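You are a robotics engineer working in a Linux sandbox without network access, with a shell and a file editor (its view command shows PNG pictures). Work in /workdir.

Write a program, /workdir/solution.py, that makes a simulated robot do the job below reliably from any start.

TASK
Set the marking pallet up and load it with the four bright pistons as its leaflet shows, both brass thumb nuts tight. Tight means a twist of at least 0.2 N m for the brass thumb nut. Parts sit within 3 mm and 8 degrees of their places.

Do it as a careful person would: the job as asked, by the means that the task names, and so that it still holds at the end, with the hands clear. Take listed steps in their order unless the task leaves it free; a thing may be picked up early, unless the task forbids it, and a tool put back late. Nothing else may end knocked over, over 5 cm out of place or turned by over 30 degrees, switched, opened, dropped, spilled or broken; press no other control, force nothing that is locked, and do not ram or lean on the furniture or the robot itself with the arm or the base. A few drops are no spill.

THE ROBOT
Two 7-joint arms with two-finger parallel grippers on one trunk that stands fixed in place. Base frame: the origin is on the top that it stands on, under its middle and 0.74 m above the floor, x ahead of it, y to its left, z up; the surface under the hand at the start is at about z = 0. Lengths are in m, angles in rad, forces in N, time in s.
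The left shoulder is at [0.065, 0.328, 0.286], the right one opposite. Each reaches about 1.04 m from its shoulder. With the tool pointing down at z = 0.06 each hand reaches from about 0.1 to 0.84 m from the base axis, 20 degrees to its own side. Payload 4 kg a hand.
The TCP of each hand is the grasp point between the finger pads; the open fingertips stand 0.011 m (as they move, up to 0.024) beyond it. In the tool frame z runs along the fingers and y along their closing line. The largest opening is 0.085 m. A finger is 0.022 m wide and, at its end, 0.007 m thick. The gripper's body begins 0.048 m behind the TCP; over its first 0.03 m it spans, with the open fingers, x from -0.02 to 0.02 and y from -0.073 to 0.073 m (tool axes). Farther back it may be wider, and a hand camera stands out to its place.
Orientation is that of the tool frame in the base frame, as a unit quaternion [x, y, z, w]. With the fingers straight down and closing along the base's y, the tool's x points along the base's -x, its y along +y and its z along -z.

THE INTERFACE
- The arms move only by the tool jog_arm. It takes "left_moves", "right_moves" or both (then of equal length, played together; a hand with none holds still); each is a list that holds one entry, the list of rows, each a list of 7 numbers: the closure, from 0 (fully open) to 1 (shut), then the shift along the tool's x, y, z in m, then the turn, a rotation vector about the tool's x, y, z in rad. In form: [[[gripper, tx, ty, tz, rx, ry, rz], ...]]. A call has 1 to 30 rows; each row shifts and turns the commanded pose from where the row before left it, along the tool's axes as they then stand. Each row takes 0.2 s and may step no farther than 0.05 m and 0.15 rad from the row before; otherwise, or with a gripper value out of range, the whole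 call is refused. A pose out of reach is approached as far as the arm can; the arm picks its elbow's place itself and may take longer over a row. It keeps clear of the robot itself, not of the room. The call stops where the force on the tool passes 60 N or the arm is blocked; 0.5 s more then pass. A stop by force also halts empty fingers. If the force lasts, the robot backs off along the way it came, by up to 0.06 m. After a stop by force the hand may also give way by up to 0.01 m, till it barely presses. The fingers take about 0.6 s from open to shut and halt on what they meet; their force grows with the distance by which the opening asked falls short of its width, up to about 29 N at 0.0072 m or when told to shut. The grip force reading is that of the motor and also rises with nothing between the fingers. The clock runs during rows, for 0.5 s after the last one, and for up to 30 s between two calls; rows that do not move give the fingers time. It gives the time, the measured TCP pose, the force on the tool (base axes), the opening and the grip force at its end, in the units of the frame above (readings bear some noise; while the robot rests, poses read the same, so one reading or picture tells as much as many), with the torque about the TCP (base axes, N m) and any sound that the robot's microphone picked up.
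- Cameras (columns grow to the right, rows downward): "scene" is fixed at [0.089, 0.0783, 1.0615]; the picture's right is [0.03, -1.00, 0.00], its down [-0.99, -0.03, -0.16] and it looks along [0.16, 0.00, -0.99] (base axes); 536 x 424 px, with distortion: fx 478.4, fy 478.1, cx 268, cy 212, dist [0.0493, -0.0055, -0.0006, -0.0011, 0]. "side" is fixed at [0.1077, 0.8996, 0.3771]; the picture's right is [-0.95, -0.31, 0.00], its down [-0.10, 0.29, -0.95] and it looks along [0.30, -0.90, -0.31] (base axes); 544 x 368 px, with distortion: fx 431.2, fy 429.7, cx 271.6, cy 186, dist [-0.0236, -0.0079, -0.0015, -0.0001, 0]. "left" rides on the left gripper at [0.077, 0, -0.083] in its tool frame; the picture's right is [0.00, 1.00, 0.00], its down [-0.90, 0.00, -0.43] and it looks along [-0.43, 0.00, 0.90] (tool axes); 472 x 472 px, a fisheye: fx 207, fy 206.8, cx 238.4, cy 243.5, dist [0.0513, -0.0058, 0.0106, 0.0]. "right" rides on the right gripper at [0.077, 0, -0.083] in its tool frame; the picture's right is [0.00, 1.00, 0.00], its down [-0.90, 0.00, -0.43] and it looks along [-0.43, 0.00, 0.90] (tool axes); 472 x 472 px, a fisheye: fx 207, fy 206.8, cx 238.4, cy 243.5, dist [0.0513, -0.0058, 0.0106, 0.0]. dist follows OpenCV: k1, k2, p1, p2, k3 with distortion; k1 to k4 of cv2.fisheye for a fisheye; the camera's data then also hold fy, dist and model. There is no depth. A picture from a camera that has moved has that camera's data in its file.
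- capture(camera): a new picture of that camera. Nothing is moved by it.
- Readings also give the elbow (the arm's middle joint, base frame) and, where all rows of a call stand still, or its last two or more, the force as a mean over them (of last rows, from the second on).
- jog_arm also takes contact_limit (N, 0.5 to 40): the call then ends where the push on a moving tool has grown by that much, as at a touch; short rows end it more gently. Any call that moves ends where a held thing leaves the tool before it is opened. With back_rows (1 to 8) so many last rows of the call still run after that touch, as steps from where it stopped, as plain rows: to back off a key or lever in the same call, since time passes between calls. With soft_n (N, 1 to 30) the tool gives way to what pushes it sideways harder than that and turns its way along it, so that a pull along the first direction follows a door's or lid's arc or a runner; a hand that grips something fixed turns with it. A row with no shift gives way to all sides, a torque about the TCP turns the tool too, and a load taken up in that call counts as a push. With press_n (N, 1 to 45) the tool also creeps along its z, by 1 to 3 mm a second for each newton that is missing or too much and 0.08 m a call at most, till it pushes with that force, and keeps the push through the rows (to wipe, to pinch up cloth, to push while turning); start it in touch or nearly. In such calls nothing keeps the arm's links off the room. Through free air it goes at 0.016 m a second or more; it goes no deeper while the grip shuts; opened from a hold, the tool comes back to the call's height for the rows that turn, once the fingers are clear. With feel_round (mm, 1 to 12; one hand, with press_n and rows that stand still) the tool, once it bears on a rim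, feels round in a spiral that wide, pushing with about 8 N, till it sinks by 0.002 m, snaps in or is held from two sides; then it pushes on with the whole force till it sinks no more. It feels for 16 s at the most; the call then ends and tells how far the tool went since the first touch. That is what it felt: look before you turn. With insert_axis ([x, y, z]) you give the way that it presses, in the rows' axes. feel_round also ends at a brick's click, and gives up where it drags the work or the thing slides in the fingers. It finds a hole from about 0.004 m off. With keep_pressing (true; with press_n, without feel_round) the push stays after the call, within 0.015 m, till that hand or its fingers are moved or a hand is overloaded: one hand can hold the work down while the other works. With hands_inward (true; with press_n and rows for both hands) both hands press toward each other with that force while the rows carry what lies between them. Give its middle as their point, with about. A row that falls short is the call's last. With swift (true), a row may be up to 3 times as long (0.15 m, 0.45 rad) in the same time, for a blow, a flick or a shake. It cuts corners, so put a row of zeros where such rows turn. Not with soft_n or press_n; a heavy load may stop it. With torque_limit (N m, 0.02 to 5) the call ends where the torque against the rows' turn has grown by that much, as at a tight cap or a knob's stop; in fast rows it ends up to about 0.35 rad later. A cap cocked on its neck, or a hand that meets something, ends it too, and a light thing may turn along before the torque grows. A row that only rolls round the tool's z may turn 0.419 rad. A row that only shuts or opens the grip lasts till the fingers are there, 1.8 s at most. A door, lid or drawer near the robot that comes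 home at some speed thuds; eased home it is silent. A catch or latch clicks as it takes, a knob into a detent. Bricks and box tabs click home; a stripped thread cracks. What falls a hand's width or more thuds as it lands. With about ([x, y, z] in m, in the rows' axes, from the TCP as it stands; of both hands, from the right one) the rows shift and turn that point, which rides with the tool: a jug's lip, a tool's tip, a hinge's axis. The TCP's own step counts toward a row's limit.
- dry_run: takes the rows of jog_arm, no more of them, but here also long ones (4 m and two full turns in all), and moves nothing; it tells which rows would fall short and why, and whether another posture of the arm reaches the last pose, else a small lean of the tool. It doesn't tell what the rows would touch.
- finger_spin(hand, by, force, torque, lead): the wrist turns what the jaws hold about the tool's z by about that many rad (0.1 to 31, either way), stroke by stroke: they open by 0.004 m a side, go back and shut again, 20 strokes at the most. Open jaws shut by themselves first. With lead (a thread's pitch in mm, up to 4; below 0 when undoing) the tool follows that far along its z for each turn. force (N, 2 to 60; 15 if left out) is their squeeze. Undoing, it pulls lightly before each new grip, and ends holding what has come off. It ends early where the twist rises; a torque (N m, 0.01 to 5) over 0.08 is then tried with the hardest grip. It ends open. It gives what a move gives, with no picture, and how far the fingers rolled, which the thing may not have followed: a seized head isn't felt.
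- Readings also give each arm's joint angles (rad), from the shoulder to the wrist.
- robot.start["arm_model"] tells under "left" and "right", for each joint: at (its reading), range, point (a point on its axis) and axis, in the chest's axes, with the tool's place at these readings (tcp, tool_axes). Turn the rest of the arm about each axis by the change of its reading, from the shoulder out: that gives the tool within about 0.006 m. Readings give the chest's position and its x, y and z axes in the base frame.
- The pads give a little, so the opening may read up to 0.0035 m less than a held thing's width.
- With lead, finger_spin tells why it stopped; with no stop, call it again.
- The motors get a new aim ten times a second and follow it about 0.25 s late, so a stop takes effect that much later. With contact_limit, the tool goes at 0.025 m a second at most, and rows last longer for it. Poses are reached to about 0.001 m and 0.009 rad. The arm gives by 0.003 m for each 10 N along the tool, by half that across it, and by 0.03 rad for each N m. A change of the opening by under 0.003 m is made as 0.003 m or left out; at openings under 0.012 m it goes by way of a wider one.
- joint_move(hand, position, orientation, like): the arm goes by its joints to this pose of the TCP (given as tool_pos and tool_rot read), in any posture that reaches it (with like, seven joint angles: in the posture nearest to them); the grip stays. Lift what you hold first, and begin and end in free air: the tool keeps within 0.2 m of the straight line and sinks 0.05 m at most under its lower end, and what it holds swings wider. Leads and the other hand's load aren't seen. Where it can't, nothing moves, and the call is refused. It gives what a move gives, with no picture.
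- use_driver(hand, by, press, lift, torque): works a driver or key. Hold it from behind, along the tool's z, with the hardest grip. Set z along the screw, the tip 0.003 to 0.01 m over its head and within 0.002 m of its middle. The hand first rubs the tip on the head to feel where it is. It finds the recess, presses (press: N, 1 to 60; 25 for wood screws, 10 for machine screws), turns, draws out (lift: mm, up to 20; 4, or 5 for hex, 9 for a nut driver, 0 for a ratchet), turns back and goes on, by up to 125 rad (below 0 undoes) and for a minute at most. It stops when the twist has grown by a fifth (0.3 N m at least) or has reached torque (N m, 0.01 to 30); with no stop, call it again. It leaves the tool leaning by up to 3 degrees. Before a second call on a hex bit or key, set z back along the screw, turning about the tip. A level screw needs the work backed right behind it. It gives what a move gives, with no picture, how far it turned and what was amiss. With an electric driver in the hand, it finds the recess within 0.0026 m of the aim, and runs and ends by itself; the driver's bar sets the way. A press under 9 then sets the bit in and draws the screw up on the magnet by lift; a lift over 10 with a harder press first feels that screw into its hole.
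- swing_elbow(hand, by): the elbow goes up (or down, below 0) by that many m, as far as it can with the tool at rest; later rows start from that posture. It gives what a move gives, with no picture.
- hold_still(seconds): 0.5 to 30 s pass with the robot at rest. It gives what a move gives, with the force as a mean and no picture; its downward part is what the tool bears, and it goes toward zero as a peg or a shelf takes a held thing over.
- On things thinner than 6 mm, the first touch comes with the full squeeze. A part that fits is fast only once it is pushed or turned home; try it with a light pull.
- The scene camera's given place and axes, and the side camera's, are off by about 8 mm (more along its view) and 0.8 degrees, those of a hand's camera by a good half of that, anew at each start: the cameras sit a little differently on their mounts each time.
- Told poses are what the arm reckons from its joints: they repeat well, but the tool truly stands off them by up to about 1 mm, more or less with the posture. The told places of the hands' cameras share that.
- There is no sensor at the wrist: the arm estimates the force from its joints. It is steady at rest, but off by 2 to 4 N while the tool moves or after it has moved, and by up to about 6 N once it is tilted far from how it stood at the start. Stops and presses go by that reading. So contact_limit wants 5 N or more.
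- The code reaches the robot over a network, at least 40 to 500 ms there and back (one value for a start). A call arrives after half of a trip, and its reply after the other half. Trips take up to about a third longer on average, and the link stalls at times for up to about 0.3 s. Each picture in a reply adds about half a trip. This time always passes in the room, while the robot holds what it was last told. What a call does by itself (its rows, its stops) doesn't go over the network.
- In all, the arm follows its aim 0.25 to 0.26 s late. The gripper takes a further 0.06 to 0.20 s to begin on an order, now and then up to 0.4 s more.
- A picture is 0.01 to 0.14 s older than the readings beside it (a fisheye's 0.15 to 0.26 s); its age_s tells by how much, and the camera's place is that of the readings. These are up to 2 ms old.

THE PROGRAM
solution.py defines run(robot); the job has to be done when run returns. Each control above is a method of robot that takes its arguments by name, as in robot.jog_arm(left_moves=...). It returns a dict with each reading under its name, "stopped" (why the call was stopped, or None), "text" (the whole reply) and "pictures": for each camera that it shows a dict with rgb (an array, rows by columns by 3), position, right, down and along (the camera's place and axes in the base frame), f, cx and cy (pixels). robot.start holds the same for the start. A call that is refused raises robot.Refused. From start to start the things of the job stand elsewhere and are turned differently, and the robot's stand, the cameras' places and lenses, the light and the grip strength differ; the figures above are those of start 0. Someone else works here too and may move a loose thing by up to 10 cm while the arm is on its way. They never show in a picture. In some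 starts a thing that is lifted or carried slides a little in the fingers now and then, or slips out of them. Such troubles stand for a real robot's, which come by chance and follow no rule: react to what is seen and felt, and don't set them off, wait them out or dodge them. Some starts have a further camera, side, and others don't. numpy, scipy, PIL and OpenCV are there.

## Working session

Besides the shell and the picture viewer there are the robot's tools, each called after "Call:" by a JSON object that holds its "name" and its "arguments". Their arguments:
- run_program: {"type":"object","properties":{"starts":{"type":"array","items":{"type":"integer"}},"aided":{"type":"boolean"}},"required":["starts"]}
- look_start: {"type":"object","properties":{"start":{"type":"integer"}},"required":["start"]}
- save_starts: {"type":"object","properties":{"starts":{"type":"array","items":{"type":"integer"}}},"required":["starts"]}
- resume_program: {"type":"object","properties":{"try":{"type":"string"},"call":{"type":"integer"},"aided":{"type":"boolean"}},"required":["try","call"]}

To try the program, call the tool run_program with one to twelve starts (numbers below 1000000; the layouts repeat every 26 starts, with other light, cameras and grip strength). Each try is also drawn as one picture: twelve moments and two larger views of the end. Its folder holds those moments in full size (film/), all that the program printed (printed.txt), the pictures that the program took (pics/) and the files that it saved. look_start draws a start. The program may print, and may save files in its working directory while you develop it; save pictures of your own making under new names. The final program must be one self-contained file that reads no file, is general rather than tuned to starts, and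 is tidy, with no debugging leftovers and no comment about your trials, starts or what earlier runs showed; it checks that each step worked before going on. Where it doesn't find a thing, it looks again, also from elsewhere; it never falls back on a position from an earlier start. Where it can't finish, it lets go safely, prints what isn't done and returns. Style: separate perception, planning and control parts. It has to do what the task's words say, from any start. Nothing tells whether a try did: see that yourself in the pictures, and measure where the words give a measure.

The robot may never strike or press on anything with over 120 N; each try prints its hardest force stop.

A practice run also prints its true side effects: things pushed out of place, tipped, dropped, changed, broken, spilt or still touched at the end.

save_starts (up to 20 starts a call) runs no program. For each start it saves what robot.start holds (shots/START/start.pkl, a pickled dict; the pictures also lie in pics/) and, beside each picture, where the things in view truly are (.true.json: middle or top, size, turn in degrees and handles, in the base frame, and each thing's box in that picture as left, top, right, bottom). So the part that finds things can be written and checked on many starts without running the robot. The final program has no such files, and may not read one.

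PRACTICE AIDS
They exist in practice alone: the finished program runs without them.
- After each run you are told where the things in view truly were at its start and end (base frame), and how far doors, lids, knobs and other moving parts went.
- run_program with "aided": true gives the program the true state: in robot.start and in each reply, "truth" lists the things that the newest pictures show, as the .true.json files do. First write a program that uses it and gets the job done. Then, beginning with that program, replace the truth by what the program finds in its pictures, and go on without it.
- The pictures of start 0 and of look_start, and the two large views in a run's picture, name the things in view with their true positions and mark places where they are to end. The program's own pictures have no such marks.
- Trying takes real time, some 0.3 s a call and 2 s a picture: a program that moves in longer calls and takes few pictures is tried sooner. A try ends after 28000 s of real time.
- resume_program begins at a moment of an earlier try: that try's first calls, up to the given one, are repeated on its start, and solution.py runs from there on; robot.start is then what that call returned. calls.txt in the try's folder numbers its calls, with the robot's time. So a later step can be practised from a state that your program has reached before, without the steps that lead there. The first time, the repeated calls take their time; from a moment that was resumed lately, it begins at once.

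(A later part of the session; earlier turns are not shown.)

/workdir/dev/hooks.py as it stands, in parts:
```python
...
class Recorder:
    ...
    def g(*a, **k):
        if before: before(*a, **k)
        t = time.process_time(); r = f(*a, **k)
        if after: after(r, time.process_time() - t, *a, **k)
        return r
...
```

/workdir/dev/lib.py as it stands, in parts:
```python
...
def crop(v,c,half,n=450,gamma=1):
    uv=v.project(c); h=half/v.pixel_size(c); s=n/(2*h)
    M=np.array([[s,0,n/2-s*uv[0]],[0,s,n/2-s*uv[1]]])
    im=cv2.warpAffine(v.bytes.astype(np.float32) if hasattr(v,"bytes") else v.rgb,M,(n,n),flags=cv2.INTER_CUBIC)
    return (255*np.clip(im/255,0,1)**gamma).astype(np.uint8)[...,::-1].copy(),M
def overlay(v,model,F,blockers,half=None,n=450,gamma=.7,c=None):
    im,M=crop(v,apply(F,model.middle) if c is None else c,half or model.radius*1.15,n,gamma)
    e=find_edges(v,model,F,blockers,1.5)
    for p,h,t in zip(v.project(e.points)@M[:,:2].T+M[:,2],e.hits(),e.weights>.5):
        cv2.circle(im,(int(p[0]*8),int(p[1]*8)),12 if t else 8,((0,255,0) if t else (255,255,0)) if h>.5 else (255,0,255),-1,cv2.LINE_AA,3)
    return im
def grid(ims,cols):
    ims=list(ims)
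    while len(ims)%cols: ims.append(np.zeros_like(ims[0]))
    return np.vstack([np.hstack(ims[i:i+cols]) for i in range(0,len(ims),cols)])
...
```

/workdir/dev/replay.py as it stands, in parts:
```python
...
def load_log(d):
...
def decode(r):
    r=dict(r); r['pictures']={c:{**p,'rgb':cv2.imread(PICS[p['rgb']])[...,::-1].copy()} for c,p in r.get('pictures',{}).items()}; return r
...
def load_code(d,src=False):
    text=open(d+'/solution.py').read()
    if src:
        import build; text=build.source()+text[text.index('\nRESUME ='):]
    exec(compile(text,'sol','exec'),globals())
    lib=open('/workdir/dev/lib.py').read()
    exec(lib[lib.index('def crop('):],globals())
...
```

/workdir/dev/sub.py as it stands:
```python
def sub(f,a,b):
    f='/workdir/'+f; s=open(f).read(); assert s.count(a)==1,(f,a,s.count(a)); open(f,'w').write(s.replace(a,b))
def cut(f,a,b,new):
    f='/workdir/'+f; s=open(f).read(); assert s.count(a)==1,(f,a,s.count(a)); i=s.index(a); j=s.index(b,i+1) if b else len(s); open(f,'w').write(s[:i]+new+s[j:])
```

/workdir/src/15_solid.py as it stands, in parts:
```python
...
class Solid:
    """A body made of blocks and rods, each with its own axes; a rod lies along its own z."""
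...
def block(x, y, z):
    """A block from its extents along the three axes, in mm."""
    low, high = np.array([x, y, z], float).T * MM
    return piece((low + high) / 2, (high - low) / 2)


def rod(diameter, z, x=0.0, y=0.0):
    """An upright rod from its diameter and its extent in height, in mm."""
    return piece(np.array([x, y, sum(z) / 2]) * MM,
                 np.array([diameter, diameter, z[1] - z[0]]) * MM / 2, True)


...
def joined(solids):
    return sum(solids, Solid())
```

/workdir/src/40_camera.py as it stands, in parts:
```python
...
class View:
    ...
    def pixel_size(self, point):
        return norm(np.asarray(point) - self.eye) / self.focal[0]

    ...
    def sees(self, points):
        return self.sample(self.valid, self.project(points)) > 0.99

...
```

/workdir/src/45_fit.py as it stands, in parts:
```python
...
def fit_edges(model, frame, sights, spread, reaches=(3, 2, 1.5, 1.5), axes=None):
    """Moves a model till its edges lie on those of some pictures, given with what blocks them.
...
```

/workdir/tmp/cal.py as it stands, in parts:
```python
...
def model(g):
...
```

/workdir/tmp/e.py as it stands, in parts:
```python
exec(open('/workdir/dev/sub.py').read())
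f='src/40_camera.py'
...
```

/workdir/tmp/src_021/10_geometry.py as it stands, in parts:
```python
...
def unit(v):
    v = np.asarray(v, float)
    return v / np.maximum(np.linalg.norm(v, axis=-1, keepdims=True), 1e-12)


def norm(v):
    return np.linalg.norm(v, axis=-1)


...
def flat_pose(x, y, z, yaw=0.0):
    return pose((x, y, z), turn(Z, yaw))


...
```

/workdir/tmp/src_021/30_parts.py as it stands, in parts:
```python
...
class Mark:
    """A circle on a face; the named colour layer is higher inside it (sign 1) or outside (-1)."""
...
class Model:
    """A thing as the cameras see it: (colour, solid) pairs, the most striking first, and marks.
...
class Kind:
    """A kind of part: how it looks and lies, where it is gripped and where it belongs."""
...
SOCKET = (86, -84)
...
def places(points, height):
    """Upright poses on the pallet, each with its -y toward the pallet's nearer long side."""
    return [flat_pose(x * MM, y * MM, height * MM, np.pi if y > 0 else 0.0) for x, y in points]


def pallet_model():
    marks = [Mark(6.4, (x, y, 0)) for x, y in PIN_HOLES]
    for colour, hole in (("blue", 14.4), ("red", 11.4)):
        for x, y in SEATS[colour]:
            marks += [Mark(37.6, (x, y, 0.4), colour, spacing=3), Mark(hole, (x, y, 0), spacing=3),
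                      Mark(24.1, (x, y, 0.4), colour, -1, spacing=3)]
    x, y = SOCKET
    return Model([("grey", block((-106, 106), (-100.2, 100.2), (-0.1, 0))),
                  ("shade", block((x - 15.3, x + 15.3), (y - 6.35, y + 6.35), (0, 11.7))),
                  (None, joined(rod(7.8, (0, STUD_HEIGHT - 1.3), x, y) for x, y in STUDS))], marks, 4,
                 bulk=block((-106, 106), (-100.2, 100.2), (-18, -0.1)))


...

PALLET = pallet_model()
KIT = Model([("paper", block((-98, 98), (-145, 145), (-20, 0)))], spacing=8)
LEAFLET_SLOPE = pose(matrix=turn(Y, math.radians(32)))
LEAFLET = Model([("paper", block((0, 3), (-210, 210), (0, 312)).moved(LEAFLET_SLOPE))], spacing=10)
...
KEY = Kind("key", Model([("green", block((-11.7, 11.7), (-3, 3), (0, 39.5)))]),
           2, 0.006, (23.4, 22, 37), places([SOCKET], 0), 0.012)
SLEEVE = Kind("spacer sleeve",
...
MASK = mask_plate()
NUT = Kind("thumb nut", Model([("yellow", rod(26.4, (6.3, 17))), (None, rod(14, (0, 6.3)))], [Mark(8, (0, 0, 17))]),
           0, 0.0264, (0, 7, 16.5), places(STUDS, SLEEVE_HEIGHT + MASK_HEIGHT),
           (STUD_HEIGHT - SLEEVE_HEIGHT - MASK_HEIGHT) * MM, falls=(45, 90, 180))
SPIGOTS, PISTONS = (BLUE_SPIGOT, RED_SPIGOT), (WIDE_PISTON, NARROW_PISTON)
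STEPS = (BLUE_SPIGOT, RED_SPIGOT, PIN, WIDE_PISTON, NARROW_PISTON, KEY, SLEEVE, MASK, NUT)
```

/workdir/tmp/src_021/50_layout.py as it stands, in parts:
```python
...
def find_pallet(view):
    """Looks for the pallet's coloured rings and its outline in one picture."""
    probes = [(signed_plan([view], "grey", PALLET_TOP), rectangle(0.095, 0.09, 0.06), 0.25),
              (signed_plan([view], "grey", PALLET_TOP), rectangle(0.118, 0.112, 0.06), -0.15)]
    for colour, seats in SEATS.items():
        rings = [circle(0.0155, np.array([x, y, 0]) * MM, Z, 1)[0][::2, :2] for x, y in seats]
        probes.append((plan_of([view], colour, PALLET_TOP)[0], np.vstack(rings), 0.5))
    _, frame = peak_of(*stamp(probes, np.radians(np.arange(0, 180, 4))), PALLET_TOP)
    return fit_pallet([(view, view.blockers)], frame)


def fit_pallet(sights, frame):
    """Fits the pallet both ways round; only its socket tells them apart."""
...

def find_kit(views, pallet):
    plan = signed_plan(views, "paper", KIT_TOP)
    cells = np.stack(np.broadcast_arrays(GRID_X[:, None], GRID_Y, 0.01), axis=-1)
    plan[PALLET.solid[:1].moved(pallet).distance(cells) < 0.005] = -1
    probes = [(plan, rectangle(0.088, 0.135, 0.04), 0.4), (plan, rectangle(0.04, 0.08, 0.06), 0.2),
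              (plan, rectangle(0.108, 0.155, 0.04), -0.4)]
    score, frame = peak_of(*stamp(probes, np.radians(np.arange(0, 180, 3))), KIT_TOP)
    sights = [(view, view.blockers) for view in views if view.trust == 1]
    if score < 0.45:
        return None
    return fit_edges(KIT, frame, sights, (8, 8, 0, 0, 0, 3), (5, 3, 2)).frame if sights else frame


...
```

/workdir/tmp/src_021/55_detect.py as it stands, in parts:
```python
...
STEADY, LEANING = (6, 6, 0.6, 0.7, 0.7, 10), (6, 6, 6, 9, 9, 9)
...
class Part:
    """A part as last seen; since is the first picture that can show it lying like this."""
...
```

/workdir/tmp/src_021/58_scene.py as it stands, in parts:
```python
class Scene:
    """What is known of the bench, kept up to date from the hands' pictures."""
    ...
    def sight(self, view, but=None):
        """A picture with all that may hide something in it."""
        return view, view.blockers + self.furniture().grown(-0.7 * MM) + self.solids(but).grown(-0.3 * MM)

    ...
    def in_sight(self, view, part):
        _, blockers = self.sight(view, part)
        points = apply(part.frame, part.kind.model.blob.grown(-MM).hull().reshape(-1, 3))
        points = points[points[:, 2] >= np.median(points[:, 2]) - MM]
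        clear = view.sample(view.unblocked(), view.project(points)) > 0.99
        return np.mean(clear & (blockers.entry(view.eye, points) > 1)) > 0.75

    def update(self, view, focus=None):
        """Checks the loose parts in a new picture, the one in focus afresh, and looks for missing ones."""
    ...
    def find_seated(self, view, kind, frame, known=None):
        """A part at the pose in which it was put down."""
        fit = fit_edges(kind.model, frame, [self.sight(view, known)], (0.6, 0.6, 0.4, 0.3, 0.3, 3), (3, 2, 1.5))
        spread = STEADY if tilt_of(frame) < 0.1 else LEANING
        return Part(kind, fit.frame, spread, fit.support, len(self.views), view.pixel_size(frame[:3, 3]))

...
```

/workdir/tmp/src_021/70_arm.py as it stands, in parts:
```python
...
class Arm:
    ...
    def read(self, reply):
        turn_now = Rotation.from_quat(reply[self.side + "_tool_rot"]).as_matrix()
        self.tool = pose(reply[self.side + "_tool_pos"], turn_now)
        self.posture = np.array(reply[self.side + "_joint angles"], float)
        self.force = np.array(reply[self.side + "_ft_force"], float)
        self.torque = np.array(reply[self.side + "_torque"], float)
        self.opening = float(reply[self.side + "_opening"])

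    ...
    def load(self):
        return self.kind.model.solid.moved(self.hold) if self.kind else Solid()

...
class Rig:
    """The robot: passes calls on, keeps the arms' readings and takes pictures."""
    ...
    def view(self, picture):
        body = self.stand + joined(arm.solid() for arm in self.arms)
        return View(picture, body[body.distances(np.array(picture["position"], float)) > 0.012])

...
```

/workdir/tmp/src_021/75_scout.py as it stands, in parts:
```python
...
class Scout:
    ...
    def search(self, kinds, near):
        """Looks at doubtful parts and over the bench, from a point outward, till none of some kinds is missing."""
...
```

View /workdir/tmp/p.png

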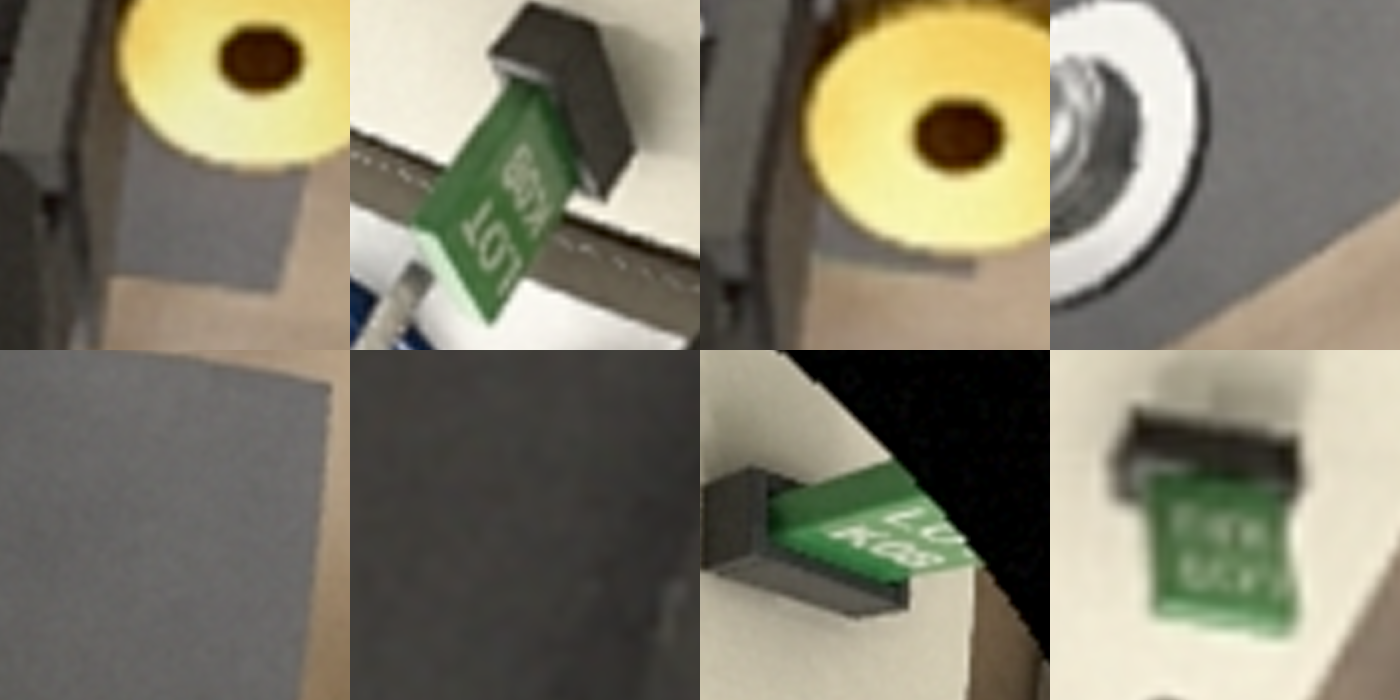

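```bash
cd /workdir
cat > /tmp/ed1.py <<'E'
exec(open('/workdir/dev/sub.py').read())
P='src/30_parts.py'
sub(P,'''def pallet_model():''','''def socket(x, y):
    return "shade", block((x - 15.3, x + 15.3), (y - 6.35, y + 6.35), (0, 11.7))


def kit_model():
    pegs = joined(rod(8, (0, 20), x, -74.9) for x in (24.3, 72.3)) + joined(rod(8, (0, 12), x, -122.5) for x in (16, 72))
    return Model([("paper", block((-98, 98), (-145, 145), (-20, 0))), socket(-55.6, -95)], spacing=8, bulk=pegs)


def pallet_model():''')
sub(P,'''    x, y = SOCKET
    return Model([("grey", block((-106, 106), (-100.2, 100.2), (-0.1, 0))),
                  ("shade", block((x - 15.3, x + 15.3), (y - 6.35, y + 6.35), (0, 11.7))),
''','''    return Model([("grey", block((-106, 106), (-100.2, 100.2), (-0.1, 0))), socket(*SOCKET),
''')
sub(P,'''PALLET = pallet_model()
KIT = Model([("paper", block((-98, 98), (-145, 145), (-20, 0)))], spacing=8)
''','''PALLET, KIT = pallet_model(), kit_model()
''')
sub(P,'''places([SOCKET], 0), 0.012)''','''places([SOCKET], 0), 0.012, falls=(90,))''')
sub(P,'''NUT = Kind("thumb nut", Model([("yellow", rod(26.4, (6.3, 17))), (None, rod(14, (0, 6.3)))], [Mark(8, (0, 0, 17))]),
''','''NUT = Kind("thumb nut", Model([("yellow", rod(26.4, (6.3, 17))), (None, rod(14, (0, 6.3)))],
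                              [Mark(8, (0, 0, 17)), Mark(8, (0, 0, 0), normal=-Z)]),
''')
L='src/50_layout.py'
cut(L,'''    return fit_pallet([(view, view.blockers)], frame)''','''def find_kit(''','''    return fit_board(PALLET, frame, [(view, view.blockers)], (10, 10, 8, 1, 1, 5))


def fit_board(model, frame, sights, spread):
    """Fits the pallet or the kit board both ways round; only the key's socket tells them apart."""
    twins = [frame, frame @ flat_pose(0, 0, 0, np.pi)]
    fits = [fit_edges(model, twin, sights, spread, (6, 4, 3, 2, 1.5)) for twin in twins]
    return max(fits, key=lambda fit: fit.support + 0.3 * fit_edges(
        Model(model.paints[1:2]), fit.frame, sights, (1, 1, 0, 0, 0, 0), (2,)).support)


''')
sub(L,'''fit_edges(KIT, frame, sights, (8, 8, 0, 0, 0, 3), (5, 3, 2)).frame if sights else frame''','''fit_board(KIT, frame, sights, (8, 8, 0, 0, 0, 3)).frame if sights else frame''')
E
python3 /tmp/ed1.py; grep -n "real .* cpu" runs/02[01]*/printed.txt | cut -c1-100; grep -h "seated" runs/02[01]*/printed.txt | awk '{k=$2" "$3; for(i=1;i<=NF;i++) if($i=="sc") print k, $(i+1)}' | sed 's/ ([0-9.-]*//' | sort | awk '{k=$1; if(NF>2)k=k" "$2; a[k]=a[k]" "$NF} END{for(k in a) print k":"substr(a[k],1,150)}'
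```

```text
runs/020_start10/printed.txt:792:real 1001 s cpu 80 s calls 468
runs/020_start4/printed.txt:495:real 529 s cpu 137 s calls 312
runs/020_start6/printed.txt:769:real 585 s cpu 107 s calls 456
runs/021_start25/printed.txt:1500:real 3941 s cpu 270 s calls 882
runs/021_start4/printed.txt:543:real 1943 s cpu 292 s calls 327
runs/021_start6/printed.txt:643:real 2053 s cpu 298 s calls 374
runs/021_start9/printed.txt:859:real 2916 s cpu 214 s calls 538
narrow piston: 0.37 0.42 0.43 0.43 0.43 0.45 0.47 0.47 0.48 0.48 0.50 0.51 0.51 0.52 0.54 0.58 0.59 0.59 0.59 0.59 0.59 0.60 0.60 0.60 0.60 0.63 0.63 0.64 0.64 0.65
mask plate: 0.78 0.79 0.87
spacer sleeve: 0.76 0.81 0.83 0.84 0.84 0.86 0.86 0.86 0.87 0.88 0.88 0.88 0.88 0.88 0.88 0.89 0.89 0.90 0.90 0.91 0.91 0.91 0.92 0.93 0.93 0.93 0.96
key: 0.70 0.72 0.73 0.73 0.75 0.75 0.75 0.75 0.77 0.78 0.79 0.79 0.82 0.84 0.85 0.93 0.94 0.94 0.96 0.96 0.96 0.97
wide piston: 0.46 0.49 0.49 0.50 0.50 0.50 0.51 0.51 0.51 0.52 0.52 0.53 0.53 0.54 0.54 0.54 0.54 0.54 0.55 0.55 0.55 0.55 0.55 0.55 0.55 0.56 0.56 0.57 0.57 0.57
red spigot: 0.43 0.44 0.54 0.54 0.55 0.55 0.56 0.56 0.56 0.57 0.59 0.59 0.65 0.68 0.71 0.72 0.72 0.74 0.74 0.74 0.75 0.76 0.76 0.76 0.76 0.76 0.76 0.76 0.76 0.77
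thumb nut: 0.55 0.77 0.78 0.79 0.79 0.83
index pin: 0.15 0.22 0.60 0.61 0.65 0.68 0.68 0.69 0.70 0.70 0.70 0.70 0.71 0.72 0.72 0.73 0.73 0.73 0.73 0.73 0.74 0.74 0.74 0.74 0.74 0.74 0.74 0.75 0.75 0.75
blue spigot: 0.67 0.67 0.68 0.69 0.70 0.70 0.70 0.71 0.71 0.73 0.75 0.75 0.76 0.76 0.78 0.79 0.80 0.80 0.80 0.80 0.80 0.82 0.82 0.83 0.83 0.84 0.84 0.85 0.85 0.85
```

```bash
cd /workdir && cat > dev/views.py <<'E'
"""views_of(run) -> {call: View} with the calibrated mounts and robot blockers, without replaying"""
exec(open('/workdir/dev/replay.py').read())
import re
def views_of(run,src=True):
    d='/workdir/runs/'+run; log=load_log(d)
    if 'View' not in globals(): load_code(d,src)
    sts=sorted(glob.glob(d+'/state_*.pkl')); st=pickle.load(open(sts[-1],'rb'))
    off=int(re.search(r'#(\d+)',open(d+'/printed.txt').read()).group(1))-1
    class R: start={**st['start'],**log[0][2]}
    rig=Rig(R); out={}
    for n,(name,kw,r) in enumerate(log):
        if isinstance(r,str) or n==0: continue
        if name!='capture':
            for a in rig.arms: a.read(r)
            continue
        (cam,p),=decode(r)['pictures'].items()
        if cam not in st['arms'] or st['arms'][cam]['mount'] is None: continue
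        v=rig.view(p); v.frame=v.told@st['arms'][cam]['mount']; v.trust=1; a=[a for a in rig.arms if a.side==cam][0]; v.tool=a.tool; v.opening=a.opening; out[n+off]=v
    return out
def scene_at(run,n):
    f=[f for f in sorted(glob.glob('/workdir/runs/%s/state_*.pkl'%run)) if int(f[-7:-4])<=n][-1]; st=pickle.load(open(f,'rb')); sc=Scene()
    vars(sc).update(st['scene']); sc.clutter=Solid(**st['clutter'])
    for k,F,steady,score,grain,g,*_ in st['parts']: sc.parts.append(Part(STEPS[k],F,STEADY if steady else LEANING,score,0,grain,STEPS[k].goals[g[0]] if g else None))
    return sc
E
cat > /tmp/k.py <<'E'
exec(open('/workdir/dev/views.py').read())
V=views_of('021_start9'); sc=scene_at('021_start9',290); sc0=scene_at('021_start9',206)
ims=[]
for p in [p for p in sc.parts if p.kind in PISTONS]:
    pres=[];ab=[]
    for n,v in V.items():
        if 285<n<425 and sc.in_sight(v,p) and v.pixel_size(p.middle)<.0013:
            s=sc.find_seated(v,p.kind,p.frame,p).score; pres.append((s,n))
        if 110<n<206 and v.sees(p.middle) and v.pixel_size(p.middle)<.0013: ab.append(sc0.find_seated(v,p.kind,p.frame).score)
    print(p.kind.name,np.sort([s for s,_ in pres]).round(2),'absent',np.sort(ab).round(2)[-8:])
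    s,n=min(pres); ims.append(overlay(V[n],p.kind.model,p.frame,sc.sight(V[n],p)[1],.04,375))
for p in [p for p in sc0.parts if p.kind in PISTONS]:
    n=max((n for n in V if n<206 and V[n].sees(p.middle) and sc0.in_sight(V[n],p)),key=lambda n:norm(unit(V[n].eye-p.middle)[:2])**2/V[n].pixel_size(p.middle))
    ims.append(crop(V[n],p.middle-.02*Z,.05,375,.8)[0])
cv2.imwrite('/workdir/tmp/p.png',grid(ims,4))
E
python3 /tmp/k.py
```

```text
     seated wide piston (206.7 525.1 23.2) yaw -3.2 tilt 0.1 sc 0.18 gr 1.34 S vs release d [-0.3  0.6 -0.3] r [ 0.  -0.1 -0. ] vs goal d [-0.5  0.6 -0.8] r [ 0.1  0.1 -0. ]
     seated wide piston (207.2 524.5 23.6) yaw -3.2 tilt 0.2 sc 0.10 gr 1.38 S vs release d [ 0.2 -0.1  0.1] r [ 0.1 -0.  -0. ] vs goal d [ 0.1 -0.  -0.4] r [ 0.1  0.1 -0. ]
     seated wide piston (206.9 524.8 23.3) yaw -3.2 tilt 0.2 sc 0.75 gr 1.18 S vs release d [-0.1  0.2 -0.1] r [ 0.  0. -0.] vs goal d [-0.2  0.3 -0.7] r [ 0.1  0.2 -0. ]
     seated wide piston (206.6 525.2 23.2) yaw -3.2 tilt 0.1 sc 0.21 gr 1.26 S vs release d [-0.4  0.6 -0.3] r [-0.  -0.1 -0. ] vs goal d [-0.6  0.6 -0.8] r [ 0.1  0.1 -0. ]
     seated wide piston (207.3 524.3 23.6) yaw -3.1 tilt 0.2 sc 0.11 gr 1.32 S vs release d [ 0.3 -0.2  0.1] r [-0.2 -0.1  0.1] vs goal d [ 0.1 -0.2 -0.4] r [-0.2  0.1  0.1]
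     seated wide piston (207.3 524.3 23.6) yaw -3.0 tilt 0.3 sc 0.13 gr 0.96 S vs release d [ 0.3 -0.3  0.1] r [-0.3 -0.1  0.2] vs goal d [ 0.2 -0.2 -0.4] r [-0.2  0.1  0.2]
     seated wide piston (207.0 523.9 23.5) yaw -3.1 tilt 0.3 sc 0.21 gr 1.06 S vs release d [ 0.1 -0.6  0. ] r [-0.3 -0.   0.1] vs goal d [-0.1 -0.6 -0.5] r [-0.2  0.2  0.1]
     seated wide piston (207.8 524.1 23.4) yaw -3.2 tilt 0.0 sc 0.15 gr 1.07 S vs release d [ 0.8 -0.5 -0.1] r [-0.1 -0.2 -0.1] vs goal d [ 0.7 -0.4 -0.6] r [-0.  -0.  -0.1]
     seated wide piston (207.1 524.8 23.0) yaw -3.2 tilt 0.1 sc 0.12 gr 0.70 S vs release d [ 0.1  0.2 -0.5] r [-0.  -0.1  0. ] vs goal d [-0.1  0.3 -1. ] r [0.  0.1 0. ]
     seated wide piston (207.0 525.2 23.2) yaw -3.2 tilt 0.1 sc 0.18 gr 0.80 S vs release d [ 0.   0.6 -0.3] r [-0.2 -0.1  0. ] vs goal d [-0.1  0.7 -0.8] r [-0.1  0.1  0. ]
     seated wide piston (207.2 524.4 23.7) yaw -3.2 tilt 0.3 sc 0.75 gr 1.19 S vs release d [ 0.2 -0.2  0.3] r [-0.   0.1  0. ] vs goal d [ 0.2 -0.5 -0.3] r [0.  0.3 0. ]
     seated wide piston (207.2 524.2 23.1) yaw -3.2 tilt 0.4 sc 0.57 gr 1.34 S vs release d [ 0.2 -0.3 -0.3] r [ 0.   0.2 -0. ] vs goal d [ 0.2 -0.6 -0.9] r [0.1 0.4 0. ]
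     seated wide piston (207.2 524.5 23.2) yaw -3.2 tilt 0.5 sc 0.58 gr 1.24 S vs release d [ 0.2 -0.  -0.3] r [ 0.2  0.2 -0.1] vs goal d [ 0.2 -0.3 -0.8] r [ 0.3  0.3 -0. ]
     seated wide piston (206.7 524.4 23.4) yaw -3.2 tilt 0.3 sc 0.64 gr 1.11 S vs release d [-0.3 -0.1 -0.1] r [ 0.2  0.1 -0. ] vs goal d [-0.3 -0.5 -0.6] r [ 0.2  0.2 -0. ]
     seated wide piston (207.9 524.6 23.4) yaw -3.2 tilt 0.1 sc 0.52 gr 1.26 S vs release d [ 0.9  0.1 -0.1] r [-0.1 -0.3 -0. ] vs goal d [ 0.9 -0.2 -0.6] r [-0.1 -0.1  0. ]
     seated wide piston (207.6 524.6 23.6) yaw -3.2 tilt 0.3 sc 0.54 gr 1.16 S vs release d [0.6 0.1 0.1] r [ 0.   0.1 -0. ] vs goal d [ 0.5 -0.3 -0.4] r [0.1 0.3 0. ]
     seated wide piston (207.2 523.9 22.4) yaw -3.1 tilt 0.3 sc 0.54 gr 1.20 S vs release d [ 0.3 -0.6 -1. ] r [-0.1  0.1  0. ] vs goal d [ 0.2 -1.  -1.6] r [-0.   0.3  0.1]
     seated wide piston (207.4 524.6 22.9) yaw -3.3 tilt 0.4 sc 0.50 gr 1.20 S vs release d [ 0.4  0.  -0.5] r [ 0.2  0.1 -0.1] vs goal d [ 0.4 -0.3 -1.1] r [ 0.3  0.3 -0.1]
wide piston [0.5  0.52 0.54 0.54 0.57 0.58 0.64 0.75] absent [0.12 0.13 0.15 0.18 0.18 0.21 0.21 0.75]
     seated wide piston (291.6 601.5 23.6) yaw -3.3 tilt 0.4 sc 0.16 gr 1.17 S vs release d [-0.9  0.5 -0.1] r [-0.1 -0.2 -0.1] vs goal d [-0.1 -1.6 -0.4] r [-0.4  0.1 -0.1]
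     seated wide piston (291.8 600.7 23.6) yaw -3.3 tilt 0.2 sc 0.46 gr 0.85 S vs release d [-0.6 -0.3 -0.1] r [-0.3 -0.1 -0.1] vs goal d [-0.3 -0.8 -0.4] r [-0.2  0.1 -0.1]
     seated wide piston (291.9 600.5 24.1) yaw -3.1 tilt 0.6 sc 0.13 gr 0.93 S vs release d [-0.6 -0.5  0.4] r [0.1 0.2 0. ] vs goal d [-0.4 -0.6  0.1] r [-0.6 -0.2  0. ]
     seated wide piston (291.7 601.0 23.6) yaw -3.0 tilt 0.5 sc 0.12 gr 1.31 S vs release d [-0.8  0.  -0.1] r [-0.   0.1  0.1] vs goal d [-0.2 -1.1 -0.4] r [-0.5 -0.2  0.1]
     seated wide piston (292.0 600.6 23.9) yaw -3.0 tilt 0.5 sc 0.18 gr 0.97 S vs release d [-0.4 -0.3  0.1] r [-0.1  0.2  0.2] vs goal d [-0.5 -0.7 -0.1] r [-0.4 -0.2  0.2]
     seated wide piston (291.8 600.7 23.8) yaw -3.0 tilt 0.7 sc 0.17 gr 1.06 S vs release d [-0.6 -0.3  0.1] r [0.1 0.2 0.1] vs goal d [-0.3 -0.8 -0.2] r [-0.6 -0.2  0.1]
     seated wide piston (292.7 600.0 23.3) yaw -3.2 tilt 0.7 sc 0.17 gr 1.45 S vs release d [ 0.3 -1.  -0.4] r [ 0.2  0.  -0. ] vs goal d [-1.2 -0.1 -0.7] r [-0.7 -0.1 -0. ]
     seated wide piston (292.5 600.7 23.6) yaw -3.2 tilt 0.5 sc 0.47 gr 1.14 S vs release d [ 0.1 -0.3 -0.1] r [-0. -0. -0.] vs goal d [-1.1 -0.8 -0.4] r [-0.5 -0.  -0. ]
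     seated wide piston (292.5 600.6 23.6) yaw -3.2 tilt 0.5 sc 0.49 gr 1.23 S vs release d [ 0.1 -0.4 -0.1] r [-0. -0. -0.] vs goal d [-1.  -0.7 -0.4] r [-0.5 -0.1 -0. ]
     seated wide piston (291.9 599.7 23.6) yaw -3.1 tilt 0.3 sc 0.14 gr 1.04 S vs release d [-0.5 -1.3 -0.1] r [-0.2  0.1  0.1] vs goal d [-0.5  0.2 -0.4] r [-0.3 -0.1  0.1]
     seated wide piston (292.6 600.3 24.4) yaw -3.3 tilt 0.4 sc 0.74 gr 1.06 S vs release d [ 0.2 -0.7  0.7] r [-0.2 -0.2 -0.1] vs goal d [-1.2 -0.   0.4] r [-0.3  0.1 -0.1]
     seated wide piston (292.7 600.0 23.4) yaw -3.1 tilt 0.5 sc 0.78 gr 1.39 S vs release d [ 0.3 -0.9 -0.3] r [0.  0.1 0.1] vs goal d [-1.3  0.2 -0.6] r [-0.5 -0.1  0.1]
     seated wide piston (292.8 600.2 23.4) yaw -3.1 tilt 0.6 sc 0.77 gr 1.40 S vs release d [ 0.4 -0.7 -0.3] r [0.1 0.1 0.1] vs goal d [-1.4  0.  -0.6] r [-0.6 -0.2  0.1]
     seated wide piston (292.9 600.0 23.7) yaw -3.3 tilt 0.6 sc 0.76 gr 1.39 S vs release d [ 0.5 -0.9 -0. ] r [ 0.1 -0.1 -0.1] vs goal d [-1.5  0.2 -0.3] r [-0.6  0.  -0.1]
     seated wide piston (292.7 600.2 23.8) yaw -3.3 tilt 0.6 sc 0.76 gr 1.40 S vs release d [ 0.3 -0.8  0.1] r [ 0.1 -0.1 -0.1] vs goal d [-1.3  0.1 -0.2] r [-0.6  0.1 -0.1]
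     seated wide piston (292.5 600.2 24.0) yaw -3.4 tilt 0.8 sc 0.77 gr 1.20 S vs release d [ 0.1 -0.7  0.3] r [ 0.2 -0.2 -0.2] vs goal d [-1.1  0.   0. ] r [-0.7  0.1 -0.2]
     seated wide piston (293.2 600.5 24.1) yaw -3.5 tilt 0.6 sc 0.75 gr 1.21 S vs release d [ 0.8 -0.4  0.4] r [-0.1 -0.4 -0.4] vs goal d [-1.8 -0.3  0.1] r [-0.4  0.4 -0.3]
     seated wide piston (293.1 600.3 24.0) yaw -3.5 tilt 0.6 sc 0.74 gr 1.10 S vs release d [ 0.7 -0.6  0.3] r [ 0.  -0.4 -0.3] vs goal d [-1.7 -0.1 -0. ] r [-0.5  0.4 -0.3]
     seated wide piston (293.2 600.0 24.0) yaw -3.8 tilt 0.7 sc 0.78 gr 0.97 S vs release d [ 0.8 -1.   0.2] r [-0.2 -0.7 -0.6] vs goal d [-1.8  0.3 -0. ] r [-0.3  0.6 -0.6]
     seated wide piston (292.4 600.3 23.6) yaw -3.5 tilt 0.7 sc 0.46 gr 1.20 S vs release d [-0.  -0.7 -0.1] r [ 0.2 -0.3 -0.3] vs goal d [-1.   0.  -0.4] r [-0.7  0.2 -0.3]
     seated wide piston (292.7 600.5 23.6) yaw -3.4 tilt 0.6 sc 0.65 gr 1.19 S vs release d [ 0.3 -0.5 -0.1] r [ 0.1 -0.3 -0.3] vs goal d [-1.3 -0.3 -0.4] r [-0.6  0.2 -0.2]
wide piston [0.46 0.65 0.74 0.74 0.75 0.76 0.76 0.77 0.77 0.78 0.78] absent [0.14 0.16 0.17 0.17 0.18 0.46 0.47 0.49]
     seated narrow piston (287.7 521.5 31.0) yaw -3.2 tilt 0.4 sc 0.25 gr 1.38 S vs release d [ 0.1  0.6 -0.1] r [ 0.2 -0.1 -0. ] vs goal d [ 0.6  1.5 -0. ] r [ 0.4 -0.2 -0. ]
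     seated narrow piston (287.3 521.3 30.9) yaw -3.2 tilt 0.2 sc 0.66 gr 1.14 S vs release d [-0.2  0.3 -0.2] r [0. 0. 0.] vs goal d [ 0.3  1.2 -0.1] r [ 0.2 -0.  -0. ]
     seated narrow piston (287.9 521.1 31.0) yaw -3.1 tilt 0.3 sc 0.55 gr 1.19 S vs release d [ 0.3  0.1 -0.1] r [0.1 0.2 0.1] vs goal d [ 0.8  1.1 -0. ] r [0.2 0.2 0. ]
     seated narrow piston (287.5 521.0 31.1) yaw -3.2 tilt 0.2 sc 0.00 gr 1.22 S vs release d [ 0. -0.  0.] r [0. 0. 0.] vs goal d [0.5 1.  0.1] r [ 0.2 -0.1 -0. ]
     seated narrow piston (287.5 521.0 31.1) yaw -3.2 tilt 0.2 sc 0.00 gr 1.29 S vs release d [ 0. -0.  0.] r [0. 0. 0.] vs goal d [0.5 1.  0.1] r [ 0.2 -0.1 -0. ]
     seated narrow piston (287.7 522.4 31.3) yaw -3.2 tilt 0.1 sc 0.39 gr 1.22 S vs release d [0.  1.4 0.2] r [-0.1 -0.  -0. ] vs goal d [0.5 2.4 0.3] r [ 0.1 -0.1 -0. ]
     seated narrow piston (287.9 520.3 30.8) yaw -3.2 tilt 0.1 sc 0.17 gr 0.85 S vs release d [ 0.4 -0.6 -0.3] r [-0. -0. -0.] vs goal d [ 0.9  0.3 -0.2] r [ 0.1 -0.1 -0. ]
     seated narrow piston (287.2 519.9 30.9) yaw -3.2 tilt 0.3 sc 0.30 gr 0.96 S vs release d [-0.3 -1.1 -0.2] r [-0.4  0.  -0. ] vs goal d [ 0.2 -0.1 -0.1] r [-0.3 -0.  -0.1]
     seated narrow piston (287.3 521.0 31.0) yaw -3.3 tilt 0.2 sc 0.21 gr 0.98 S vs release d [-0.3  0.  -0.1] r [-0.4  0.1 -0.1] vs goal d [ 0.2  1.  -0. ] r [-0.2  0.  -0.1]
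     seated narrow piston (286.6 521.3 31.4) yaw -3.0 tilt 0.6 sc 0.13 gr 0.58 S vs release d [-1.   0.2  0.3] r [0.3 0.4 0.2] vs goal d [-0.5  1.2  0.4] r [0.4 0.4 0.2]
     seated narrow piston (286.8 521.2 31.1) yaw -3.2 tilt 0.6 sc 0.17 gr 0.70 S vs release d [-0.7  0.2  0. ] r [0.3 0.5 0. ] vs goal d [-0.2  1.1  0.1] r [0.4 0.5 0. ]
     seated narrow piston (287.9 519.9 31.2) yaw -3.1 tilt 0.2 sc 0.56 gr 1.20 S vs release d [ 0.4 -1.   0.1] r [-0.1  0.2  0.1] vs goal d [ 1.  -0.4  0.2] r [0.1 0.2 0.1]
     seated narrow piston (288.2 520.5 31.6) yaw -3.1 tilt 0.4 sc 0.59 gr 1.09 S vs release d [ 0.7 -0.5  0.6] r [0.2 0.2 0.1] vs goal d [1.2 0.1 0.6] r [0.3 0.2 0.1]
     seated narrow piston (287.4 520.1 31.3) yaw -3.1 tilt 0.2 sc 0.62 gr 0.94 S vs release d [-0.1 -0.9  0.2] r [-0.2  0.2  0.1] vs goal d [ 0.5 -0.3  0.3] r [-0.1  0.2  0.1]
     seated narrow piston (288.1 520.9 31.6) yaw -3.3 tilt 0.3 sc 0.78 gr 1.29 S vs release d [ 0.5 -0.1  0.6] r [-0.  -0.2 -0.1] vs goal d [1.1 0.5 0.6] r [ 0.1 -0.3 -0.1]
     seated narrow piston (287.8 520.8 31.7) yaw -3.3 tilt 0.4 sc 0.82 gr 1.20 S vs release d [ 0.2 -0.2  0.6] r [ 0.  -0.2 -0.1] vs goal d [0.8 0.4 0.7] r [ 0.2 -0.3 -0.1]
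     seated narrow piston (287.4 520.8 31.8) yaw -3.3 tilt 0.5 sc 0.86 gr 1.08 S vs release d [-0.1 -0.2  0.8] r [ 0.  -0.4 -0.1] vs goal d [0.4 0.4 0.8] r [ 0.2 -0.5 -0.1]
     seated narrow piston (287.2 520.3 31.2) yaw -3.2 tilt 0.1 sc 0.54 gr 1.16 S vs release d [-0.3 -0.7  0.2] r [-0. -0. -0.] vs goal d [ 0.3 -0.1  0.2] r [ 0.1 -0.1 -0. ]
     seated narrow piston (287.8 520.4 31.3) yaw -3.2 tilt 0.2 sc 0.70 gr 1.16 S vs release d [ 0.3 -0.6  0.2] r [-0.4 -0.1 -0. ] vs goal d [ 0.8 -0.   0.3] r [-0.2 -0.1 -0. ]
narrow piston [0.54 0.56 0.59 0.62 0.7  0.78 0.82 0.86] absent [0.17 0.17 0.21 0.25 0.3  0.39 0.55 0.66]
     seated narrow piston (213.1 605.5 30.6) yaw -3.2 tilt 0.4 sc 0.26 gr 1.32 S vs release d [ 1.4 -0.2 -0.6] r [0.2 0.1 0. ] vs goal d [-1.5 -1.2 -0.4] r [-0.3 -0.3 -0. ]
     seated narrow piston (211.6 605.5 31.4) yaw -3.2 tilt 0.1 sc 0.14 gr 1.07 S vs release d [ 0.  -0.2  0.3] r [-0.1 -0.1 -0. ] vs goal d [-0.  -1.2  0.4] r [-0.1 -0.  -0. ]
     seated narrow piston (212.5 604.6 31.4) yaw -3.3 tilt 0.2 sc 0.40 gr 1.12 S vs release d [ 1.  -1.1  0.3] r [ 0.1 -0.2 -0.1] vs goal d [-1.  -0.3  0.4] r [-0.2  0.1 -0.1]
     seated narrow piston (211.8 606.8 30.8) yaw -3.2 tilt 0.1 sc 0.25 gr 1.22 S vs release d [ 0.1  1.1 -0.4] r [-0.2 -0.1  0. ] vs goal d [-0.1 -2.4 -0.2] r [ 0.  -0.1 -0. ]
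     seated narrow piston (211.5 607.3 30.5) yaw -3.2 tilt 0.2 sc 0.37 gr 0.86 S vs release d [-0.2  1.5 -0.7] r [-0.  0.  0.] vs goal d [ 0.2 -2.9 -0.5] r [-0.1 -0.1 -0. ]
     seated narrow piston (211.2 606.1 31.1) yaw -3.3 tilt 0.4 sc 0.29 gr 0.96 S vs release d [-0.4  0.4 -0.1] r [ 0.3 -0.1 -0.1] vs goal d [ 0.4 -1.7  0.1] r [-0.4 -0.1 -0.1]
     seated narrow piston (211.6 605.7 31.2) yaw -3.2 tilt 0.2 sc 0.01 gr 1.18 S vs release d [0. 0. 0.] r [-0.  0.  0.] vs goal d [-0.  -1.4  0.2] r [-0.2 -0.1 -0. ]
     seated narrow piston (211.6 605.7 31.2) yaw -3.2 tilt 0.2 sc 0.00 gr 1.27 S vs release d [0. 0. 0.] r [0. 0. 0.] vs goal d [-0.  -1.4  0.2] r [-0.2 -0.1 -0. ]
     seated narrow piston (212.4 605.9 31.2) yaw -3.2 tilt 0.1 sc 0.12 gr 1.05 S vs release d [0.8 0.2 0. ] r [-0.1 -0.   0. ] vs goal d [-0.8 -1.6  0.2] r [-0.  -0.1 -0. ]
     seated narrow piston (211.6 604.2 31.6) yaw -3.7 tilt 0.9 sc 0.21 gr 0.70 S vs release d [ 0.  -1.5  0.4] r [-0.2 -1.1 -0.5] vs goal d [-0.   0.1  0.6] r [ 0.1  0.9 -0.5]
     seated narrow piston (212.4 604.7 31.4) yaw -3.2 tilt 0.2 sc 0.16 gr 0.80 S vs release d [ 0.8 -1.   0.2] r [-0.2  0.   0.1] vs goal d [-0.9 -0.4  0.4] r [ 0.1 -0.2  0. ]
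     seated narrow piston (211.6 605.8 31.4) yaw -3.2 tilt 0.3 sc 0.52 gr 0.95 S vs release d [-0.   0.1  0.2] r [0.1 0.1 0. ] vs goal d [-0.  -1.   0.4] r [-0.2 -0.2 -0. ]
     seated narrow piston (212.5 605.1 31.0) yaw -3.4 tilt 0.4 sc 0.59 gr 1.39 S vs release d [ 0.9 -0.6 -0.2] r [ 0.2 -0.2 -0.1] vs goal d [-0.9 -0.4  0. ] r [-0.4  0.1 -0.2]
     seated narrow piston (212.4 605.1 31.1) yaw -3.3 tilt 0.3 sc 0.57 gr 1.30 S vs release d [ 0.8 -0.6 -0. ] r [ 0.1 -0.2 -0.1] vs goal d [-0.9 -0.3  0.1] r [-0.3  0.1 -0.1]
     seated narrow piston (212.0 605.1 31.6) yaw -3.2 tilt 0.3 sc 0.65 gr 1.18 S vs release d [ 0.3 -0.7  0.4] r [ 0.1 -0.  -0. ] vs goal d [-0.4 -0.3  0.6] r [-0.3 -0.1 -0. ]
     seated narrow piston (211.9 606.1 30.6) yaw -3.2 tilt 0.6 sc 0.58 gr 1.10 S vs release d [ 0.3  0.4 -0.5] r [0.2 0.3 0. ] vs goal d [-0.3 -1.4 -0.4] r [-0.4 -0.4  0. ]
     seated narrow piston (211.7 606.0 30.8) yaw -3.3 tilt 0.7 sc 0.58 gr 0.99 S vs release d [ 0.   0.3 -0.3] r [ 0.4  0.3 -0.1] vs goal d [-0.1 -1.2 -0.2] r [-0.5 -0.4 -0.1]
     seated narrow piston (211.5 605.9 30.7) yaw -3.3 tilt 0.8 sc 0.54 gr 0.84 S vs release d [-0.2  0.1 -0.5] r [ 0.5  0.2 -0.1] vs goal d [ 0.1 -1.1 -0.3] r [-0.7 -0.3 -0.1]
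     seated narrow piston (212.0 605.6 30.8) yaw -3.3 tilt 0.4 sc 0.65 gr 1.16 S vs release d [ 0.3 -0.1 -0.4] r [ 0.2  0.  -0. ] vs goal d [-0.4 -0.9 -0.2] r [-0.4 -0.1 -0.1]
     seated narrow piston (212.3 605.6 31.1) yaw -3.3 tilt 0.4 sc 0.60 gr 1.16 S vs release d [ 0.6 -0.1 -0.1] r [ 0.2  0.  -0. ] vs goal d [-0.7 -0.9  0.1] r [-0.3 -0.2 -0.1]
narrow piston [0.52 0.54 0.57 0.58 0.58 0.59 0.6  0.65 0.65] absent [0.14 0.16 0.21 0.25 0.26 0.29 0.37 0.4 ]
```

View /workdir/tmp/p.png

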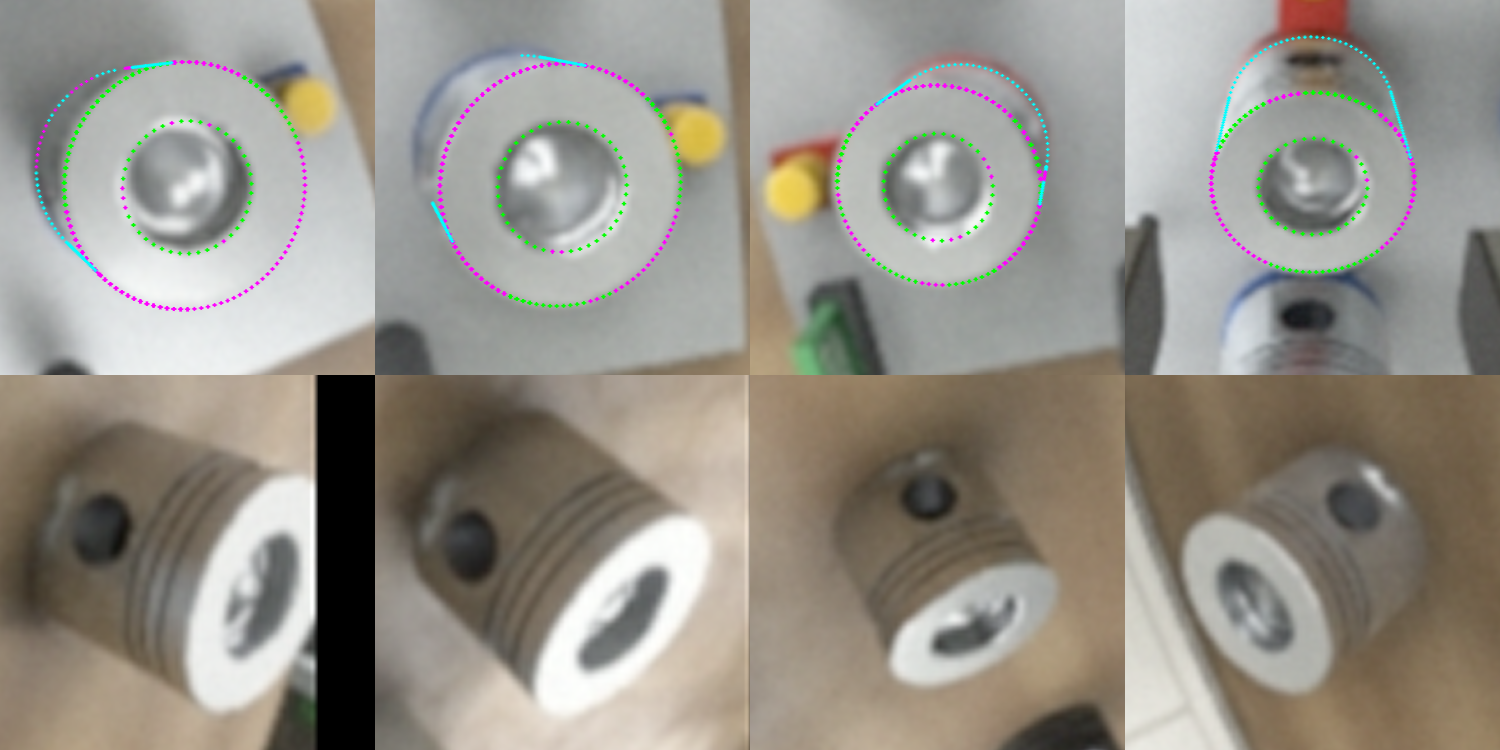

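```bash
cd /workdir && for r in runs/0*; do grep -H -B1 "slipped out" $r/printed.txt | grep -v "^--" | sed 's/runs.//; s/.printed.txt//; s/; the commanded pose is now the measured one//' | cut -c1-210; done | head -60; for r in runs/0[12]*; do grep -H "left the tool" $r/printed.txt | sed 's/runs.//; s/.printed.txt//' | cut -c1-90; done
```

```text
020_start10-  #412 l jog_a  [487.  613.5 147. ] e[-0.  -0.3 -3.8] F[-1.7  0.2 -0.5] op 0.0 t 775 stopped in row 7: the held thing left the tool
020_start10:the thumb nut slipped out of the fingers
021_start13-  #47 l jog_a  [282.7 815.6 114.9] e[  0.4   0.8 -54.2] F[ 1.  -1.9 -1.8] op 0.0 t 151 stopped in row 5: the held thing left the tool
021_start13:the blue spigot slipped out of the fingers
021_start25-  #145 l jog_a  [384.  496.1 134.6] e[  0.   -0.2 -29.6] F[-0.3  1.2  0.8] op 0.0 t 304 stopped in row 7: the held thing left the tool
021_start25:the index pin slipped out of the fingers
021_start5-  #52 l joint  [341.1 301.9 171.6] e F[ 2.   1.2 -1.3] op 0.0 t 172 heard: thud | stopped: the held thing left the tool
021_start5:the blue spigot slipped out of the fingers
021_start5-  #136 l jog_a  [213.5 413.3 122.3] e[ -0.9  -0.3 -54.8] F[ 1.  -1.5 -1.2] op 0.0 t 353 stopped in row 5: the held thing left the tool
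021_start5:the red spigot slipped out of the fingers
021_start9-  #454 l jog_a  [486.7 814.4 150. ] e[ 0.2 -0.  -0.8] F[ 1.  -2.4  0.7] op 0.0 t 1068 stopped in row 7: the held thing left the tool
021_start9:the thumb nut slipped out of the fingers
014_start17:  #228 l jog_a  [354.4  79.3  90.1] e[0.2 0.5 0.2] F[ 0.9  0.6 -1.1] op 23.3 t
020_start10:  #412 l jog_a  [487.  613.5 147. ] e[-0.  -0.3 -3.8] F[-1.7  0.2 -0.5] op 0.0
021_start13:  #47 l jog_a  [282.7 815.6 114.9] e[  0.4   0.8 -54.2] F[ 1.  -1.9 -1.8] op 0
021_start25:  #145 l jog_a  [384.  496.1 134.6] e[  0.   -0.2 -29.6] F[-0.3  1.2  0.8] op 
021_start5:  #52 l joint  [341.1 301.9 171.6] e F[ 2.   1.2 -1.3] op 0.0 t 172 heard: thud
021_start5:  #136 l jog_a  [213.5 413.3 122.3] e[ -0.9  -0.3 -54.8] F[ 1.  -1.5 -1.2] op 0
021_start9:  #454 l jog_a  [486.7 814.4 150. ] e[ 0.2 -0.  -0.8] F[ 1.  -2.4  0.7] op 0.0 grep: runs/003_start19/printed.txt: No such file or directory
```

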